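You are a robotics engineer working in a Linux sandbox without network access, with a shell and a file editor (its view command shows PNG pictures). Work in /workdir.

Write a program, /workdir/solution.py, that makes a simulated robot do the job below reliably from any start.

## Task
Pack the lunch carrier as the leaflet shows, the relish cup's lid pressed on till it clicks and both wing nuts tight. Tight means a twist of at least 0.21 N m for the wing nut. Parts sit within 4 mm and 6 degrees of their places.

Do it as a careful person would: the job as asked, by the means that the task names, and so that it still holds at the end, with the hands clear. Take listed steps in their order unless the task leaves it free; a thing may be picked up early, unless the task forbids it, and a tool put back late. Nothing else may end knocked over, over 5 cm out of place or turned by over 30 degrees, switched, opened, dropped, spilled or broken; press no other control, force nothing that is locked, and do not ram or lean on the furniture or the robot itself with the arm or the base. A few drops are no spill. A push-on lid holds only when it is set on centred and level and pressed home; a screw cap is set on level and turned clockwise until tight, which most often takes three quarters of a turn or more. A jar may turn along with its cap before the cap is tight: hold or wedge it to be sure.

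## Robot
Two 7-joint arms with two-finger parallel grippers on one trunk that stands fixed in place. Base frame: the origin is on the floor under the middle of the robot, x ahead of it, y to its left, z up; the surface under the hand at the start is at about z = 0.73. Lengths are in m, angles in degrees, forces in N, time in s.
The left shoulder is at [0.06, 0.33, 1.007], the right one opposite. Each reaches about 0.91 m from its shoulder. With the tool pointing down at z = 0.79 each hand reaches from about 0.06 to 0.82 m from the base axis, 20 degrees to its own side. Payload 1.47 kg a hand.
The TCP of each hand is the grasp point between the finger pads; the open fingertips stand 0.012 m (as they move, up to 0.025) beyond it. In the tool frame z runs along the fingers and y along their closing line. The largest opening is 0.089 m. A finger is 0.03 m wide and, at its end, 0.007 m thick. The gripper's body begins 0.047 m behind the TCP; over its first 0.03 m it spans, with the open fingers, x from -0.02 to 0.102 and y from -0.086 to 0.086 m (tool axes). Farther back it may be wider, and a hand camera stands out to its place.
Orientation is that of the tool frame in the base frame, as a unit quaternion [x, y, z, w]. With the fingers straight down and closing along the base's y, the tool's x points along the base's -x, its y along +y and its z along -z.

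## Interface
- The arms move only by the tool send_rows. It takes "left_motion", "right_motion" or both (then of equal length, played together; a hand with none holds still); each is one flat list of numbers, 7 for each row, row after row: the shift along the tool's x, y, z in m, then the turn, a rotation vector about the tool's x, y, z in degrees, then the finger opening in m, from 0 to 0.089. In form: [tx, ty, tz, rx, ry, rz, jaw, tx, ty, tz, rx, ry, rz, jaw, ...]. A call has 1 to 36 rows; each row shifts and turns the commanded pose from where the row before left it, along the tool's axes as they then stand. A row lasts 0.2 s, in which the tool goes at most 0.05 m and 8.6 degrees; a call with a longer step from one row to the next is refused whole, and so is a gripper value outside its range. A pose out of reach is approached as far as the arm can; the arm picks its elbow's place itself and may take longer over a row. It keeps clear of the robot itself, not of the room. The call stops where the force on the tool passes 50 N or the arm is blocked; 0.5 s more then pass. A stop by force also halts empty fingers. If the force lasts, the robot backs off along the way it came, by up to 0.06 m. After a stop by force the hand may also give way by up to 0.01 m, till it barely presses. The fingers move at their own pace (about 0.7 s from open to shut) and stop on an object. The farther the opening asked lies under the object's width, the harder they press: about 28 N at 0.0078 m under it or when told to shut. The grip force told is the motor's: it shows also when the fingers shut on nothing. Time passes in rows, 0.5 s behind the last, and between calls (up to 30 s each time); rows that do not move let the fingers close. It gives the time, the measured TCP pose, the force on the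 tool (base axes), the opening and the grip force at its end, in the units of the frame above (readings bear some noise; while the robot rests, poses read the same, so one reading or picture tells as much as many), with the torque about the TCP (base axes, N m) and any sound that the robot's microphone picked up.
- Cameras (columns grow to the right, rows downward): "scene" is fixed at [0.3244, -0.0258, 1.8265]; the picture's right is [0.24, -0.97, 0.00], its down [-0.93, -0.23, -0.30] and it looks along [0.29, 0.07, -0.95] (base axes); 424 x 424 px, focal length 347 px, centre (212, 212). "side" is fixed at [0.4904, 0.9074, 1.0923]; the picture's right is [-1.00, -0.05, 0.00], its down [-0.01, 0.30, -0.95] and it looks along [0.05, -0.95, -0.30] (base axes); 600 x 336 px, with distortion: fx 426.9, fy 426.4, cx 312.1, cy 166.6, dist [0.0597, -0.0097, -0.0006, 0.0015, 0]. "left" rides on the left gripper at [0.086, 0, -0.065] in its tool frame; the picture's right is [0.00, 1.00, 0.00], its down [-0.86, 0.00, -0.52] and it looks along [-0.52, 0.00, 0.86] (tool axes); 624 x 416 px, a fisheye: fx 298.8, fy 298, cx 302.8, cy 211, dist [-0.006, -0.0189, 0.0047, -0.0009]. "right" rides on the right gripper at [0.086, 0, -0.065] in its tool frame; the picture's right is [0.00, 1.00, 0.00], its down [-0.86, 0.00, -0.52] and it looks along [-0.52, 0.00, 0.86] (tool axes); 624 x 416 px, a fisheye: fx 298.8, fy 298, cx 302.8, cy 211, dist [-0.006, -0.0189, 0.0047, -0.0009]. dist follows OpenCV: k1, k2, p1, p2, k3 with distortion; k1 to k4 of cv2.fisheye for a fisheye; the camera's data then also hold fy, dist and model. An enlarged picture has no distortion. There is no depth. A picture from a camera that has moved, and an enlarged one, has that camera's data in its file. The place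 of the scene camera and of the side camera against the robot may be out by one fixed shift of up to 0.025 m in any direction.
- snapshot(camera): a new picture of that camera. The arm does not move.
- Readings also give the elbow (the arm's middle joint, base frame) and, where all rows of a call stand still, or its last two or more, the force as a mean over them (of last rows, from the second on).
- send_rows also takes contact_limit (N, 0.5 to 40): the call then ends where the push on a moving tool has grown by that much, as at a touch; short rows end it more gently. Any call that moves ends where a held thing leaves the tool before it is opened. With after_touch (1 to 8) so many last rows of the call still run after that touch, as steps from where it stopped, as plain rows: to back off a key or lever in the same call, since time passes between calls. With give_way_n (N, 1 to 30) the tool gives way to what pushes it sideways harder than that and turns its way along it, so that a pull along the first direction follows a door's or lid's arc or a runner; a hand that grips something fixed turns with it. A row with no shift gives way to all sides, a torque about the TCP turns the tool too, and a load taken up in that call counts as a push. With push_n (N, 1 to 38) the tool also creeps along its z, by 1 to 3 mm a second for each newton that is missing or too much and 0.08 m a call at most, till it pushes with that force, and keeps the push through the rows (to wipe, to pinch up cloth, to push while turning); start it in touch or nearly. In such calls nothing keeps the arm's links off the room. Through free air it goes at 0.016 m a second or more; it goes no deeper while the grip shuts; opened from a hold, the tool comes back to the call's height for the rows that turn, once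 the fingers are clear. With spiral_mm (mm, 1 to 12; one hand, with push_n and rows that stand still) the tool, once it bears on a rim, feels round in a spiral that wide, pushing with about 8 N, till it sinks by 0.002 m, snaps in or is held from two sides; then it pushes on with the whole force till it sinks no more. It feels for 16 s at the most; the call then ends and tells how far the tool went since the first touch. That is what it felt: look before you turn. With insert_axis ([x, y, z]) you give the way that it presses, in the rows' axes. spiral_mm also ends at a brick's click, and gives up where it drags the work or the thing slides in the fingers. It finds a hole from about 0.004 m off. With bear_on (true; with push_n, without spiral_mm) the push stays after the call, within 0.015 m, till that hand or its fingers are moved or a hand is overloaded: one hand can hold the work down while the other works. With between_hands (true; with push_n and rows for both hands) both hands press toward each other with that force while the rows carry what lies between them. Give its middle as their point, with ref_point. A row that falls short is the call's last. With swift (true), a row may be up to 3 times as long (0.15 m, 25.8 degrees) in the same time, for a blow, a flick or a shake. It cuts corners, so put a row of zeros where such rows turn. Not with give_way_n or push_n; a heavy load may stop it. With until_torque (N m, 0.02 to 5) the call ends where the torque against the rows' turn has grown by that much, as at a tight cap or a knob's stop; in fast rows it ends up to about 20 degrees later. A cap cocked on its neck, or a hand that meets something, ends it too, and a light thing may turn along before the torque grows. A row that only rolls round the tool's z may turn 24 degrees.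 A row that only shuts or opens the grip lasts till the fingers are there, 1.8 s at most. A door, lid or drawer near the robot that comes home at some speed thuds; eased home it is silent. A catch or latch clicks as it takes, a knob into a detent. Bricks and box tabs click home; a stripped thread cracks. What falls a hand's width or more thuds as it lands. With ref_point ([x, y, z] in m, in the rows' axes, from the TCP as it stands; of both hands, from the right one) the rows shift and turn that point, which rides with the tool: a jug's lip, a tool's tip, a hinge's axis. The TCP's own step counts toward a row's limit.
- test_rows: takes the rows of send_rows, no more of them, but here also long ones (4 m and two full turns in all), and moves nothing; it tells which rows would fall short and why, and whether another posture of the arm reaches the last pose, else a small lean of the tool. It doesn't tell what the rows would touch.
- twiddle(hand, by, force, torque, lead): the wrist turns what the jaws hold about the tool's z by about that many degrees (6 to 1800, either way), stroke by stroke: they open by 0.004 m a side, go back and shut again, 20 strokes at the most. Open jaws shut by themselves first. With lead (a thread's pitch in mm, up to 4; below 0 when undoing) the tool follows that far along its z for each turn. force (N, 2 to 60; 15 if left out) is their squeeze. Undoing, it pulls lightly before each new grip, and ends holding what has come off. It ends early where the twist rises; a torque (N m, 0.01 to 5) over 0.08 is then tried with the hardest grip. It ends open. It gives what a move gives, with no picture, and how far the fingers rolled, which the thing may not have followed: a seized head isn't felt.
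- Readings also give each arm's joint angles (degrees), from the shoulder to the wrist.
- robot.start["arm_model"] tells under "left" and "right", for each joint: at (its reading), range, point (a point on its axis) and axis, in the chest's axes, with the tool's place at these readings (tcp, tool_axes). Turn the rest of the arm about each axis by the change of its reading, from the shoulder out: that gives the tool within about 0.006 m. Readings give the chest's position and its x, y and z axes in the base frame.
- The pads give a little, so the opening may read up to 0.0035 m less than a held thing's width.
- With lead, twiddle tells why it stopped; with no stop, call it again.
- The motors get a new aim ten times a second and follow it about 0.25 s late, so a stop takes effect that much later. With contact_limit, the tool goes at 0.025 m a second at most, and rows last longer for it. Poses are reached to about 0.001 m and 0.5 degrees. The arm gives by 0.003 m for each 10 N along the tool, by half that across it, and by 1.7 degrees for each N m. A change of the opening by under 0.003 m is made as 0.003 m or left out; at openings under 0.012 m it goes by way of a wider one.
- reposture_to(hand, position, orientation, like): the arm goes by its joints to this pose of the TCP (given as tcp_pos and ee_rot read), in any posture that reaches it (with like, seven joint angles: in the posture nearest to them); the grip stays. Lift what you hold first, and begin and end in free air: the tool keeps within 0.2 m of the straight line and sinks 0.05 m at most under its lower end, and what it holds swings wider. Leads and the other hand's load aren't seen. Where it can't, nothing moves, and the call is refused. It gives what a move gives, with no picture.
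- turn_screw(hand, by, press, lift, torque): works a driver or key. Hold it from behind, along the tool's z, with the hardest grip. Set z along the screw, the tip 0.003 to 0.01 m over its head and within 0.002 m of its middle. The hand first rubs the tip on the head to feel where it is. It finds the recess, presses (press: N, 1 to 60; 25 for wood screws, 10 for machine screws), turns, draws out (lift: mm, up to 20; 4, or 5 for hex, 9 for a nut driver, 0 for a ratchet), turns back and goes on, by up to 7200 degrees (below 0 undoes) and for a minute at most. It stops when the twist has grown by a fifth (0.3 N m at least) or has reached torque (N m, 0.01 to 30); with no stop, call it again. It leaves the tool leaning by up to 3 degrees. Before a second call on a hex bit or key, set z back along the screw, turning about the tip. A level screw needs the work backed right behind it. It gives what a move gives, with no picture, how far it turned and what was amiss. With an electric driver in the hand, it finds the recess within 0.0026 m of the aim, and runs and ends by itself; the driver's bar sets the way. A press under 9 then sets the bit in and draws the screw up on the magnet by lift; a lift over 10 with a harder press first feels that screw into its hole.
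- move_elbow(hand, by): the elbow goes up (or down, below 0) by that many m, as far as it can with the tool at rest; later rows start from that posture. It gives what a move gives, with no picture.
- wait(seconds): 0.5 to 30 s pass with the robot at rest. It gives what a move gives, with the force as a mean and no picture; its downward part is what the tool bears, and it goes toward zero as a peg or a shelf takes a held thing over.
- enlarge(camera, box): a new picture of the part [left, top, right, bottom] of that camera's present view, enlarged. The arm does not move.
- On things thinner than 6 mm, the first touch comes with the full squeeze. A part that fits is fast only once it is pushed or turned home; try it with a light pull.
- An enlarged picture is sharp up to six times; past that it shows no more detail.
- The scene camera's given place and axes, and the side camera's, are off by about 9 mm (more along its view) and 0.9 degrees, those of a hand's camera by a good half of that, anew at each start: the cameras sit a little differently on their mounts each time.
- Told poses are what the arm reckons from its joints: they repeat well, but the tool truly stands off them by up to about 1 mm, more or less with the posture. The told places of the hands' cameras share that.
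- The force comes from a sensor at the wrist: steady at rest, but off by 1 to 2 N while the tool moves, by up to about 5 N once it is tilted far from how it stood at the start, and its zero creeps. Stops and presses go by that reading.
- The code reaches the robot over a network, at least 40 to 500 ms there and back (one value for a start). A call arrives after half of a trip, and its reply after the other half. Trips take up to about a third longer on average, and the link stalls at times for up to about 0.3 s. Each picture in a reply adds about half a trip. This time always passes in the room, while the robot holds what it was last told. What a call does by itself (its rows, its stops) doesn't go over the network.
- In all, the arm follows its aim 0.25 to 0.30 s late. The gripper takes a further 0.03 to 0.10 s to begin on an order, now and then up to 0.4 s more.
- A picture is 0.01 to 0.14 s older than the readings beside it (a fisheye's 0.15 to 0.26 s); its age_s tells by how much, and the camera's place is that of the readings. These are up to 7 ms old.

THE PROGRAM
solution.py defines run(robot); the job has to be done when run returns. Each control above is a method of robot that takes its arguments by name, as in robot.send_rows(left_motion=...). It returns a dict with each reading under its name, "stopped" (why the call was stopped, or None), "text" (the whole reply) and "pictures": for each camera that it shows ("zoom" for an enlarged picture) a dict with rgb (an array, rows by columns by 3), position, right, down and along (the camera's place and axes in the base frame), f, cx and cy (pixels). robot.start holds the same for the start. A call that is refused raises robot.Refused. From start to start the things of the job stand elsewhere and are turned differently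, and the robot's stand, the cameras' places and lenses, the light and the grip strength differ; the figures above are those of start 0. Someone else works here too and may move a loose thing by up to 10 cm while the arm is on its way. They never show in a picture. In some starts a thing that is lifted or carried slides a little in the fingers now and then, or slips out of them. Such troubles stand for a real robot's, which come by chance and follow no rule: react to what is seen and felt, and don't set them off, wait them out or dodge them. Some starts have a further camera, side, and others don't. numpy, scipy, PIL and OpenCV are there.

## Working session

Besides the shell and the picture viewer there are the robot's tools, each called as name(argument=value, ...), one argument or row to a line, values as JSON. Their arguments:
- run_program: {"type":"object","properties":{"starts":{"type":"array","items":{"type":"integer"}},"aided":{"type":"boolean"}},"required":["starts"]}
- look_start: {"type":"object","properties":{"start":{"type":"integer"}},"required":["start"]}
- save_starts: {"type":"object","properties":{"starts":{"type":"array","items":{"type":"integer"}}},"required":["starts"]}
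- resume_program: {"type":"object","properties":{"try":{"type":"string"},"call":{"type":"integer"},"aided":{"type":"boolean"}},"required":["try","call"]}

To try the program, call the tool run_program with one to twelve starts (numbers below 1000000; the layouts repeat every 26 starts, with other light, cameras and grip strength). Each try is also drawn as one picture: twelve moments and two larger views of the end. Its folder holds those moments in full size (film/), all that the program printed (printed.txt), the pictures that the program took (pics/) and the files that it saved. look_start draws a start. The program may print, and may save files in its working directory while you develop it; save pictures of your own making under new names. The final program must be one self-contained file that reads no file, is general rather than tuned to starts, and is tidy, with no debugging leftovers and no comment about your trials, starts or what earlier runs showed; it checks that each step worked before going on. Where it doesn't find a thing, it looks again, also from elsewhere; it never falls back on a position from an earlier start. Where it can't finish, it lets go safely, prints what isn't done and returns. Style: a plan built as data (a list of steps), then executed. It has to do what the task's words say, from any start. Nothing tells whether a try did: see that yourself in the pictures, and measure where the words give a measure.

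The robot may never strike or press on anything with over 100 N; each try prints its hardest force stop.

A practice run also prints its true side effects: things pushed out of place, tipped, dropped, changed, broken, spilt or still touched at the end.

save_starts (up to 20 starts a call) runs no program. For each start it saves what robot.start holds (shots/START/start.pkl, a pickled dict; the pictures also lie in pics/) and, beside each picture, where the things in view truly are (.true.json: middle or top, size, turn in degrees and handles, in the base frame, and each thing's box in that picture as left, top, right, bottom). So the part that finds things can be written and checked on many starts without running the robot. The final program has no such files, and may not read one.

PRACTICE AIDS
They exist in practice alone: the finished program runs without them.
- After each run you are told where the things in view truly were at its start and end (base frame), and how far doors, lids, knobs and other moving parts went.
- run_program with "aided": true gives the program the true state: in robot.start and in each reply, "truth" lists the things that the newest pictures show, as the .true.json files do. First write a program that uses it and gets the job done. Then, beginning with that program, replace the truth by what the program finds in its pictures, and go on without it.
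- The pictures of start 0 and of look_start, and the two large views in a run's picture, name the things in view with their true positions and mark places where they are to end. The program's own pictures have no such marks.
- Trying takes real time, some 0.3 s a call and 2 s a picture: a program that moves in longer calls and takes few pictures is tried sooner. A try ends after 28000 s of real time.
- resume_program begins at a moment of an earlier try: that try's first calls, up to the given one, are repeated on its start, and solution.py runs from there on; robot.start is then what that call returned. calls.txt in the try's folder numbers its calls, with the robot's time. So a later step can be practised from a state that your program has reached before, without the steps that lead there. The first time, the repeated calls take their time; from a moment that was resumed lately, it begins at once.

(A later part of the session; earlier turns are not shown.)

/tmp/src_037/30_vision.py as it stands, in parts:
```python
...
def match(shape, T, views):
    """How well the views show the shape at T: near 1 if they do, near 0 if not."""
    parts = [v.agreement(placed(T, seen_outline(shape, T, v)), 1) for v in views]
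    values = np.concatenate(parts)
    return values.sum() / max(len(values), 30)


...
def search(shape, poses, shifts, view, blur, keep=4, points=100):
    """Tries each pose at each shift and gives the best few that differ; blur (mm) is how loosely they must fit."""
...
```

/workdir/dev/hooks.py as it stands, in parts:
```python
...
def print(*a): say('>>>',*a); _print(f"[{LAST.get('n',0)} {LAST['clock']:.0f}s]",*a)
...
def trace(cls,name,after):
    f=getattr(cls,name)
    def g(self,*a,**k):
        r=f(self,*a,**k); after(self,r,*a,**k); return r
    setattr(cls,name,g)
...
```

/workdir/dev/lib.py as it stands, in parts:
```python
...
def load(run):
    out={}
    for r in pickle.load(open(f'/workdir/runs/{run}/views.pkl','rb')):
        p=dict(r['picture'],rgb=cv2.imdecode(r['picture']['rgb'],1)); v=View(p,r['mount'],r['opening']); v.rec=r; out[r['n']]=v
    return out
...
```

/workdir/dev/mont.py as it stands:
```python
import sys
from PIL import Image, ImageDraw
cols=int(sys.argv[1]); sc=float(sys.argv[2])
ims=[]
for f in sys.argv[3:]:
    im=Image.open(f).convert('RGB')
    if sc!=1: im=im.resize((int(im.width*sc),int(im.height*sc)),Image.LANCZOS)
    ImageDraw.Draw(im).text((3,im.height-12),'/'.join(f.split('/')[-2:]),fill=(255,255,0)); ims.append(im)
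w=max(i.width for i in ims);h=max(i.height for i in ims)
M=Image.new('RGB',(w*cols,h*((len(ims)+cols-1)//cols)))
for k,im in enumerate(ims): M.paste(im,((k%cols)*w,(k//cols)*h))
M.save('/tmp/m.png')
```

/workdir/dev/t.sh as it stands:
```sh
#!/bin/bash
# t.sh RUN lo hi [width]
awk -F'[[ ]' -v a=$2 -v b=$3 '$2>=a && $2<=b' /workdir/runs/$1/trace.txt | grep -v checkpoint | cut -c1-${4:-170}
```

```bash
cd /workdir && python - <<'E'
import re,glob,collections
res=collections.defaultdict(list)
for run in sorted(glob.glob('runs/03[57]_*')):
    log={int(l.split()[0]):l for l in open(run+'/log.txt')}
    part=None
    for l in open(run+'/trace.txt'):
        m=re.match(r'\[(\d+) .*?\] == (.*?) (left|right) grip',l)
        if m: part=m.group(2)
        m=re.match(r'\[(\d+) .*?\] closed',l)
        if m:
            n=int(m.group(1))
            f=lambda k: float(re.search(r'for=\[(.*?)\]',log[k]).group(1).split(',')[2])
            if n+1 in log: res[part.split()[-1] if 'lid' not in part else part].append(round(f(n+1)-f(n),1))
for k,v in res.items(): print(k,sorted(v)[:12],len(v))
E
for s in 123 129; do cut -c1-200 runs/037_start$s/printed.txt; grep -n 'wing nut' runs/037_start$s/trace.txt | grep -v checkpoint | grep -v '####' | grep '==\|seek\|survey' | cut -c1-170| head -12; done
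```

```text
pan [-3.9, -3.5, -3.4, -3.2, -3.1, -3.1, -3.1, -3.1, -3.0, -3.0, -3.0, -3.0] 53
cup [-1.1, -0.9, -0.9, -0.8, -0.8, -0.7, -0.7, -0.7, -0.6, -0.5, -0.5, -0.5] 13
relish cup lid [-2.4, -0.8, -0.7, -0.7, -0.7, -0.6, -0.6, -0.6, -0.6, -0.5, -0.5, -0.5] 22
pan lid [-2.9, -2.5, -1.6, -1.4, -1.3, -1.2, -1.1, -1.1, -1.1, -1.0, -1.0, -0.9] 14
handle [-1.6, -1.5, -1.5, -1.5, -1.4, -1.3, -1.3, -1.2, -1.2, -1.2, -1.2, -1.1] 13
nut [-14.7, -11.9, -11.8, -10.9, -3.3, -3.2, -3.0, -2.9, -2.8, -2.8, -2.8, -2.7] 32
[414 623s] Could not set the first wing nut on a rod: there is no free way to take the first wing nut.
[444 671s] Could not set the first wing nut on a rod: there is no free way to take the first wing nut.
[487 733s] Could not set the first wing nut on a rod: the first wing nut is not in the fingers as it was.
[519 785s] Could not set the first wing nut on a rod: there is no free way to take the first wing nut.
[548 832s] Could not set the first wing nut on a rod: there is no free way to take the first wing nut.
[578 880s] Could not set the first wing nut on a rod: there is no free way to take the first wing nut.
[608 927s] Could not set the first wing nut on a rod: there is no free way to take the first wing nut.
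[638 975s] Could not set the first wing nut on a rod: there is no free way to take the first wing nut.
[660 1011s] Not done: set the first wing nut on a rod; spin the first wing nut down; set the second wing nut on the other rod; spin the second wing nut down; tighten the first wing nut; tighten the se
170:[409 610s] survey r (0.62, 0.29) second wing nut:0.76 known 11
171:[409 610s] == first wing nut right grip [12.2 17.1 12. ] y-33.3 t97.1 at [ 807.2 -379.4  739.3] y-140.6 t82.7
172:[409 610s] == first wing nut right grip [12.2 17.1 12. ] y-33.3 t97.1 at [ 807.2 -379.4  739.3] y-140.6 t82.7
183:[439 658s] survey r (0.62, 0.29) second wing nut:0.74 known 11
184:[439 658s] == first wing nut right grip [12.1 17.1 12. ] y-33.2 t97.2 at [ 807.3 -380.   738.5] y-140.2 t82.6
185:[439 658s] == first wing nut right grip [12.1 17.1 12. ] y-33.2 t97.2 at [ 807.3 -380.   738.5] y-140.2 t82.6
196:[470 706s] survey r (0.62, 0.29) second wing nut:0.76 known 11
197:[470 706s] == first wing nut right grip [ 6.5 21.4 15.1] y-90.0 t118.4 at [ 807.2 -379.9  738.3] y-140.2 t82.5
199:[475 719s] == first wing nut right grip [ 6.5 21.2 15. ] y-90.0 t118.4 at [ 805.8 -380.2  736.1] y-140.1 t81.9
213:[513 772s] seek first wing nut z738 q0.80 [ 814.  -378.2  739.6] y-142.2 t87.4
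214:[514 772s] survey r (0.62, 0.29) second wing nut:0.74 known 11
215:[514 772s] == first wing nut right grip [11.8 18.3 10.4] y-31.3 t92.5 at [ 814.  -378.2  739.6] y-142.2 t87.4
[489 767s] Could not set the first wing nut on a rod: the first wing nut is not in the fingers as it was.
[520 810s] Could not set the first wing nut on a rod: there is no free way to take the first wing nut.
[554 872s] Could not set the first wing nut on a rod: there is no free way to take the first wing nut.
[583 909s] Could not set the first wing nut on a rod: there is no free way to take the first wing nut.
[617 970s] Could not set the first wing nut on a rod: there is no free way to take the first wing nut.
[647 1009s] Could not set the first wing nut on a rod: there is no free way to take the first wing nut.
[676 1051s] Could not set the first wing nut on a rod: there is no free way to take the first wing nut.
[705 1092s] Could not set the first wing nut on a rod: there is no free way to take the first wing nut.
[725 1132s] Not done: set the first wing nut on a rod; spin the first wing nut down; set the second wing nut on the other rod; spin the second wing nut down; tighten the first wing nut; tighten the se
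190:[472 725s] survey r (0.62, 0.29) second wing nut:0.68 known 11
191:[472 725s] == first wing nut right grip [-6.2 20.6  9.2] y-90.0 t104.2 at [ 795.7 -262.7  745.8] y-108.7 t90.3
193:[477 745s] == first wing nut right grip [-6.2 20.5  9.2] y-90.0 t104.2 at [ 793.6 -263.3  745.1] y-108.4 t90.0
207:[515 810s] seek first wing nut z738 q0.75 [ 804.5 -270.8  737.5] y174.2 t23.4
208:[520 810s] survey r (0.62, 0.29) second wing nut:0.11 known 10
218:[544 852s] seek first wing nut z738 q0.65 [ 804.  -270.5  742.1] y-5.9 t8.9
219:[549 852s] survey r (0.62, 0.29) second wing nut:0.12 known 10
220:[549 852s] == first wing nut right grip [-5.3 -2.1 28.2] y-90.0 t160.5 at [ 804.  -270.5  742.1] y-5.9 t8.9
231:[578 909s] seek first wing nut z738 q0.77 [ 804.7 -270.5  738.1] y-5.9 t22.9
232:[583 909s] survey r (0.62, 0.29) second wing nut:0.12 known 10
242:[605 949s] seek first wing nut z738 q0.62 [ 804.3 -270.5  742.3] y174.2 t4.2
243:[610 949s] survey r (0.62, 0.29) second wing nut:0.11 known 10
```

```bash
cd /workdir && dev/t.sh 037_start123 409 520 180 | grep -v 'survey'; echo; dev/t.sh 037_start129 472 556 180 | grep -v survey; python - <<'E'
import json,glob
for s in (19,25,0,7):
    for f in glob.glob(f'shots/{s}/*scene*.true.json')+glob.glob(f'shots/{s}/pics/*scene*.true.json'):
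        d=json.load(open(f)); d=d if isinstance(d,list) else d.get('things',d)
        for t in d:
            if 'nut' in t['name'] or 'board' in t['name'] or 'tray' in t['name']: print(s,{k:v for k,v in t.items() if k!='box'})
E
```

```text
[409 610s] == first wing nut right grip [12.2 17.1 12. ] y-33.3 t97.1 at [ 807.2 -379.4  739.3] y-140.6 t82.7
[409 610s] == first wing nut right grip [12.2 17.1 12. ] y-33.3 t97.1 at [ 807.2 -379.4  739.3] y-140.6 t82.7
[414 623s] sight first wing nut [ 804.8 -381.6  737.7] y-140.3 t82.3 q0.80
[414 623s] >>> Could not set the first wing nut on a rod: there is no free way to take the first wing nut.
[414 623s] #### look over the table and find the frame
[431 651s] follow pan lid [534.4 -63.4 888. ] y60.2 t1.6 q0.57 frame [533.5 -63.9 729.8] y100.1 t0.0
[432 651s] follow handle [533.7 -63.6 884.2] y100.7 t0.9 q0.73 frame [533.6 -64.4 729.8] y99.9 t0.0
[432 651s] #### set the first wing nut on a rod
[439 658s] == first wing nut right grip [12.1 17.1 12. ] y-33.2 t97.2 at [ 807.3 -380.   738.5] y-140.2 t82.6
[439 658s] == first wing nut right grip [12.1 17.1 12. ] y-33.2 t97.2 at [ 807.3 -380.   738.5] y-140.2 t82.6
[444 671s] sight first wing nut [ 804.8 -381.8  738. ] y-140.3 t82.3 q0.80
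[444 671s] >>> Could not set the first wing nut on a rod: there is no free way to take the first wing nut.
[444 671s] #### look over the table and find the frame
[463 700s] follow pan lid [534.4 -63.4 887.9] y60.0 t0.7 q0.58 frame [533.5 -63.9 729.8] y99.9 t0.0
[464 700s] follow handle [533.7 -64.  884.8] y100.8 t1.2 q0.73 frame [533.7 -64.9 729.8] y100.0 t0.0
[464 700s] #### set the first wing nut on a rod
[470 706s] == first wing nut right grip [ 6.5 21.4 15.1] y-90.0 t118.4 at [ 807.2 -379.9  738.3] y-140.2 t82.5
[475 719s] sight first wing nut [ 805.8 -380.2  736.1] y-140.1 t81.9 q0.80
[475 719s] == first wing nut right grip [ 6.5 21.2 15. ] y-90.0 t118.4 at [ 805.8 -380.2  736.1] y-140.1 t81.9
[479 724s] sight first wing nut [ 806.2 -380.8  735.8] y-140.1 t82.1 q0.74
[481 727s] feel True tool [ 800.2 -369.9  764.3] y138.0 t159.5 F [-0.4  0.4  2.4]
[482 728s] feel False tool [ 800.4 -370.2  764.3] y138.1 t159.6 F [0.  0.1 0.8]
[484 731s] closed r [ 800.6 -369.8  766.3] y138.0 t159.7 lag [-0.6  0.3 -1.9] F [0.1 0.3 2.8] M [-0.05  0.03  0.01] jaw 20.7 0.1
[487 733s] >>> Could not set the first wing nut on a rod: the first wing nut is not in the fingers as it was.
[487 733s] #### look over the table and find the frame
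[507 766s] follow pan lid [534.3 -63.6 888. ] y60.0 t4.5 q0.57 frame [533.4 -64.1 729.8] y100.0 t0.0
[508 766s] follow handle [533.6 -63.5 884. ] y100.6 t0.9 q0.74 frame [533.5 -64.3 729.8] y99.9 t0.0
[508 766s] #### set the first wing nut on a rod
[513 772s] seek first wing nut z738 q0.80 [ 814.  -378.2  739.6] y-142.2 t87.4
[514 772s] == first wing nut right grip [11.8 18.3 10.4] y-31.3 t92.5 at [ 814.  -378.2  739.6] y-142.2 t87.4
[514 772s] == first wing nut right grip [11.8 18.3 10.4] y-31.3 t92.5 at [ 814.  -378.2  739.6] y-142.2 t87.4
[519 785s] sight first wing nut [ 811.9 -380.5  738. ] y-141.9 t86.8 q0.82
[519 785s] >>> Could not set the first wing nut on a rod: there is no free way to take the first wing nut.
[519 785s] #### look over the table and find the frame

[472 725s] == first wing nut right grip [-6.2 20.6  9.2] y-90.0 t104.2 at [ 795.7 -262.7  745.8] y-108.7 t90.3
[477 745s] sight first wing nut [ 793.6 -263.3  745.1] y-108.4 t90.0 q0.77
[477 745s] == first wing nut right grip [-6.2 20.5  9.2] y-90.0 t104.2 at [ 793.6 -263.3  745.1] y-108.4 t90.0
[480 749s] sight first wing nut [ 794.5 -263.4  745. ] y-108.6 t90.2 q0.72
[482 753s] feel True tool [ 785.5 -261.3  769.8] y156.8 t165.6 F [0.4 0.7 1. ]
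[483 756s] feel False tool [ 786.1 -261.2  766.2] y156.8 t165.5 F [0.4 0.5 1.2]
[485 763s] closed r [ 785.2 -262.2  767.4] y156.6 t165.6 lag [ 0.1 -1.3 -1.3] F [-0.4 -0.4  4.1] M [-0.02  0.19  0.  ] jaw 20.4 0.2
[489 767s] >>> Could not set the first wing nut on a rod: the first wing nut is not in the fingers as it was.
[489 767s] #### look over the table and find the frame
[508 802s] follow pan lid [545.   85.2 888.1] y20.5 t3.4 q0.56 frame [544.1  86.3 730.1] y104.2 t0.0
[509 802s] follow handle [545.1  86.2 885.2] y104.5 t0.7 q0.73 frame [544.6  85.  730.1] y104.2 t0.0
[509 802s] #### set the first wing nut on a rod
[515 810s] seek first wing nut z738 q0.75 [ 804.5 -270.8  737.5] y174.2 t23.4
[520 810s] >>> Could not set the first wing nut on a rod: there is no free way to take the first wing nut.
[520 810s] #### look over the table and find the frame
[538 845s] follow pan lid [544.6  85.5 887.7] y20.5 t0.6 q0.55 frame [543.7  86.6 730.1] y104.2 t0.0
[539 845s] follow handle [545.   86.2 885.2] y104.5 t0.7 q0.73 frame [544.5  85.  730.1] y104.2 t0.0
[539 845s] #### set the first wing nut on a rod
[544 852s] seek first wing nut z738 q0.65 [ 804.  -270.5  742.1] y-5.9 t8.9
[549 852s] == first wing nut right grip [-5.3 -2.1 28.2] y-90.0 t160.5 at [ 804.  -270.5  742.1] y-5.9 t8.9
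[554 872s] sight first wing nut [ 804.  -271.8  734.9] y-5.7 t24.3 q0.85
[554 872s] >>> Could not set the first wing nut on a rod: there is no free way to take the first wing nut.
[554 872s] #### look over the table and find the frame
19 {'name': 'wing nut', 'centre': [0.8, -0.372, 0.738], 'size': [0.032, 0.014, 0.019], 'yaw': -140.0, 'tilt': 82, 'foot_top_z': [0.724, 0.751]}
19 {'name': 'wing nut', 'centre': [0.691, -0.359, 0.745], 'size': [0.032, 0.014, 0.019], 'yaw': -129.0, 'tilt': 90, 'foot_top_z': [0.738, 0.752]}
19 {'name': 'parts board', 'centre': [0.63, 0.205, 0.734], 'size': [0.31, 0.33, 0.008], 'yaw': -90.0, 'tilt': 0, 'foot_top_z': [0.73, 0.738]}
19 {'name': 'parts board', 'centre': [0.63, -0.365, 0.734], 'size': [0.31, 0.33, 0.008], 'yaw': -90.0, 'tilt': 0, 'foot_top_z': [0.73, 0.738]}
25 {'name': 'wing nut', 'centre': [0.785, -0.259, 0.745], 'size': [0.032, 0.014, 0.019], 'yaw': -109.0, 'tilt': 90, 'foot_top_z': [0.738, 0.752]}
25 {'name': 'wing nut', 'centre': [0.76, -0.315, 0.747], 'size': [0.032, 0.014, 0.019], 'yaw': -90.0, 'tilt': 0, 'foot_top_z': [0.738, 0.757]}
25 {'name': 'parts board', 'centre': [0.63, 0.355, 0.734], 'size': [0.31, 0.33, 0.008], 'yaw': -90.0, 'tilt': 0, 'foot_top_z': [0.73, 0.738]}
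25 {'name': 'parts board', 'centre': [0.63, -0.215, 0.734], 'size': [0.31, 0.33, 0.008], 'yaw': -90.0, 'tilt': 0, 'foot_top_z': [0.73, 0.738]}
0 {'name': 'wing nut', 'centre': [0.722, -0.376, 0.745], 'size': [0.032, 0.014, 0.019], 'yaw': 38.0, 'tilt': 90, 'foot_top_z': [0.738, 0.752]}
0 {'name': 'wing nut', 'centre': [0.694, -0.328, 0.745], 'size': [0.032, 0.014, 0.019], 'yaw': -32.0, 'tilt': 90, 'foot_top_z': [0.738, 0.752]}
0 {'name': 'parts board', 'centre': [0.63, -0.315, 0.734], 'size': [0.31, 0.33, 0.008], 'yaw': -90.0, 'tilt': 0, 'foot_top_z': [0.73, 0.738]}
0 {'name': 'parts board', 'centre': [0.63, 0.255, 0.734], 'size': [0.31, 0.33, 0.008], 'yaw': -90.0, 'tilt': 0, 'foot_top_z': [0.73, 0.738]}
7 {'name': 'wing nut', 'centre': [0.791, -0.397, 0.745], 'size': [0.032, 0.014, 0.019], 'yaw': 76.0, 'tilt': 90, 'foot_top_z': [0.738, 0.752]}
7 {'name': 'wing nut', 'centre': [0.693, -0.382, 0.745], 'size': [0.032, 0.014, 0.019], 'yaw': -127.0, 'tilt': 90, 'foot_top_z': [0.738, 0.752]}
7 {'name': 'parts board', 'centre': [0.621, 0.194, 0.734], 'size': [0.31, 0.33, 0.008], 'yaw': -93.0, 'tilt': 0, 'foot_top_z': [0.73, 0.738]}
```

```bash
cd /workdir && grep -E '^(48[0-9]) ' runs/037_start129/log.txt | cut -c1-260; ls runs/037_start129 | grep '^v04[789]\|^v051'; python dev/mont.py 3 0.8 runs/037_start129/v0477.jpg runs/037_start129/v0480.jpg runs/037_start129/v0489.jpg runs/037_start123/v0475.jpg runs/037_start123/v0479.jpg runs/037_start129/v0554.jpg; for r in runs/03[3-7]_*; do awk -v r=$r '/== (first|second) wing nut/{g=$0} /closed/{ if (g!="") print substr(r,6), substr(g,index(g,"grip")), "|", $(NF-1), $NF; g=""} /== [^fs]/{g=""}' $r/trace.txt; done
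```

```text
481 750.5 send_rows r rows1 {} tcp=[0.7853, -0.2613, 0.7982] ee_=[0.2, 0.972, -0.031, 0.123] for=[0.5, 0.6, 0.8] wri=[-0.08, 0.1, -0.01] ope=0.042 gra=0.0 joi=[14.5, 55.1, -11.6, 66.9, 1.9, 46.5, -149.1] 
482 752.6 send_rows r rows7 {'contact_limit': 5} tcp=[0.7849, -0.2616, 0.7693] ee_=[0.2, 0.972, -0.03, 0.122] for=[0.4, 0.7, 1.0] wri=[-0.09, 0.09, -0.02] ope=0.042 gra=0.0 joi=[14.2, 57.8, -11.1, 66.9, 1.7, 43.8, -148.7] 
483 755.7 send_rows r rows10 {'contact_limit': 3} tcp=[0.7855, -0.2615, 0.7657] ee_=[0.2, 0.972, -0.028, 0.124] for=[0.4, 0.5, 1.2] wri=[-0.04, 0.1, -0.01] ope=0.042 gra=0.0 joi=[14.0, 58.1, -10.8, 67.0, 1.7, 43.1, -148.7] stopped in row 10 (right hand): the f
484 761.3 send_rows r rows1 {} tcp=[0.7859, -0.2614, 0.7669] ee_=[0.2, 0.972, -0.027, 0.124] for=[1.4, 0.7, 3.4] wri=[0.0, 0.09, -0.03] ope=0.0244 gra=0.3 joi=[13.9, 58.0, -10.8, 67.1, 1.8, 43.1, -148.7] 
485 762.9 send_rows r rows1 {} tcp=[0.7846, -0.2625, 0.7669] ee_=[0.201, 0.971, -0.028, 0.123] for=[-0.4, -0.4, 4.1] wri=[-0.02, 0.19, 0.0] ope=0.0204 gra=0.2 joi=[13.9, 57.8, -10.8, 67.4, 1.8, 43.1, -148.8] 
486 764.4 send_rows r rows4 {} tcp=[0.7835, -0.2625, 0.7913] ee_=[0.201, 0.971, -0.027, 0.124] for=[0.6, 0.2, 0.8] wri=[-0.01, 0.12, 0.0] ope=0.0204 gra=0.0 joi=[13.9, 55.0, -10.7, 68.2, 1.3, 44.9, -148.8] 
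487 765.5 wait r rows0 {'seconds': 0.5} tcp=[0.7838, -0.2626, 0.7916] ee_=[0.201, 0.971, -0.027, 0.124] for=[0.9, 0.6, 0.8] wri=[-0.07, 0.16, -0.02] ope=0.0204 gra=0.0 joi=[13.9, 55.0, -10.7, 68.1, 1.3, 44.9, -148.8] 
488 766.6 wait r rows0 {'seconds': 0.5} tcp=[0.7838, -0.2626, 0.7916] ee_=[0.201, 0.971, -0.027, 0.124] for=[0.8, 0.7, 0.8] wri=[-0.08, 0.14, -0.02] ope=0.0204 gra=0.1 joi=[13.9, 55.0, -10.7, 68.1, 1.3, 44.9, -148.8] 
v0470.jpg
v0471.jpg
v0472.jpg
v0477.jpg
v0480.jpg
v0489.jpg
v0497.jpg
v0514.jpg
v0515.jpg
v0516.jpg
v0517.jpg
v0518.jpg
v0519.jpg
034_start116 grip [-6.3 19.1 14.5] y90.0 t97.1 at [ 793.9 -435.2  743.8] y-97.9 t90.0 | 31.9 19.5
035_start118 grip [ 4.5 21.9 17.2] y90.0 t82.7 at [ 752.9 -430.7  744.6] y81.3 t89.9 | 32.1 22.2
035_start118 grip [ 6.2 20.5 14.8] y-90.0 t75.8 at [ 774.4 -379.7  744.4] y123.8 t89.9 | 32.1 16.5
035_start119 grip [-4.3 20.2 20. ] y-90.0 t90.0 at [ 741.5 -250.   744.8] y-179.5 t90.1 | 32.0 27.6
035_start119 grip [-4.2 20.  20. ] y-90.0 t90.0 at [ 722.3 -280.1  744.2] y-177.1 t90.1 | 32.0 27.6
036_start108 grip [-4.5 22.1 17.2] y90.0 t82.7 at [ 775.  -396.8  744.5] y95.3 t90.1 | 32.0 24.4
036_start108 grip [ 5.8 17.7 20. ] y-90.0 t90.0 at [ 696.2 -406.   745.1] y-39.8 t90.1 | 31.2 24.6
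037_start120 grip [ 6.4 21.1 14.6] y-90.0 t75.8 at [ 782.5 -389.2  743.9] y59.8 t90.2 | 32.0 17.8
037_start120 grip [ 5.8 17.7 20. ] y-90.0 t90.0 at [ 674.1 -342.8  744.8] y58.7 t89.9 | 31.7 18.1
037_start121 grip [-5.9 19.1 17.5] y90.0 t82.9 at [ 781.5 -268.2  743.9] y89.8 t90.2 | 31.6 19.2
037_start121 grip [-4.3 20.1 20. ] y-90.0 t90.0 at [ 686.  -331.6  743.4] y133.3 t90.3 | 32.1 22.4
037_start122 grip [-5.8 17.7 20. ] y-90.0 t90.0 at [ 737.9 -340.9  745.2] y-151.6 t90.1 | 31.6 17.1
037_start122 grip [ 2.4 22.9 20. ] y-90.0 t90.0 at [ 773.7 -258.8  744. ] y7.1 t90.0 | 32.0 21.8
037_start123 grip [ 6.5 21.2 15. ] y-90.0 t118.4 at [ 805.8 -380.2  736.1] y-140.1 t81.9 | 20.7 0.1
037_start124 grip [ 5.8 17.7 20. ] y-90.0 t90.0 at [ 671.3 -346.2  744.8] y67.7 t90.0 | 31.2 16.5
037_start124 grip [-4.3  0.3 33.6] y90.0 t154.6 at [ 760.6 -414.7  737.4] y90.1 t0.4 | 33.1 23.3
037_start124 grip [ 0.  12.8 28.8] y-90.0 t165.0 at [ 759.8 -415.2  737.1] y90.6 t0.8 | 32.0 22.1
037_start125 grip [13.2 15.7  9.6] y142.4 t90.5 at [ 786.7 -372.5  744.7] y-170.5 t89.5 | 18.8 20.3
037_start125 grip [ 4.3 20.1 20. ] y-90.0 t90.0 at [566.3 219.8 743.8] y-166.3 t89.8 | 32.0 16.6
037_start125 grip [-5.7 17.4 20. ] y-90.0 t90.0 at [ 681.9 -356.7  744. ] y-84.5 t89.5 | 31.6 18.0
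037_start126 grip [ 5.8 17.8 20. ] y-90.0 t90.0 at [ 704.9 -328.8  744.8] y-19.6 t90.2 | 31.5 26.8
037_start126 grip [-4.3 20.3 20. ] y-90.0 t90.0 at [ 779.6 -311.2  745.2] y177.0 t90.1 | 32.1 27.2
037_start127 grip [-5.9 19.1 17.6] y-90.0 t82.9 at [ 764.6 -222.7  745.1] y62.4 t90.4 | 31.6 19.8
037_start127 grip [-5.7 17.5 20. ] y-90.0 t90.0 at [ 650.4 -195.3  745. ] y36.7 t90.1 | 31.6 19.2
037_start129 grip [-6.2 20.5  9.2] y-90.0 t104.2 at [ 793.6 -263.3  745.1] y-108.4 t90.0 | 20.4 0.2
037_start130 grip [ 5.7 17.5 20. ] y-90.0 t90.0 at [ 713.8 -370.5  745. ] y38.8 t89.6 | 31.4 22.0
037_start130 grip [-5.8 17.8 20. ] y-90.0 t90.0 at [ 701.7 -321.1  745.2] y-32.1 t89.8 | 31.4 21.7
037_start130 grip [-2.  10.4 29.5] y-90.0 t170.4 at [590.8  45.7 924.2] y3.5 t0.8 | 32.6 27.3
037_start130 grip [ 0.  0. 29.] y90.0 t180.0 at [554.  112.4 926.7] y171.8 t0.8 | 31.4 27.0
037_start130 grip [ 3.1 -0.  26.4] y-144.1 t171.5 at [567.   19.5 924.2] y144.0 t6.1 | 13.3 17.4
037_start130 grip [ -0.  -15.8  29.1] y-90.0 t157.5 at [559.  179.3 737.1] y163.8 t0.8 | 31.8 27.4
037_start130 grip [  2.2 -15.4  28.2] y90.0 t156.8 at [662.3 121.3 928.4] y167.4 t5.9 | 32.6 27.4
037_start130 grip [ 0.   2.2 28.9] y-90.0 t172.5 at [702.  211.4 925.6] y18.1 t1.0 | 31.4 27.4
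037_start131 grip [ 6.3 20.8 14.7] y-90.0 t75.8 at [ 779.3 -199.6  744.6] y141.5 t89.5 | 32.0 22.0
037_start131 grip [-4.3 20.1 20. ] y-90.0 t90.0 at [ 760.7 -262.   744.4] y-121.9 t90.3 | 32.0 21.8
```

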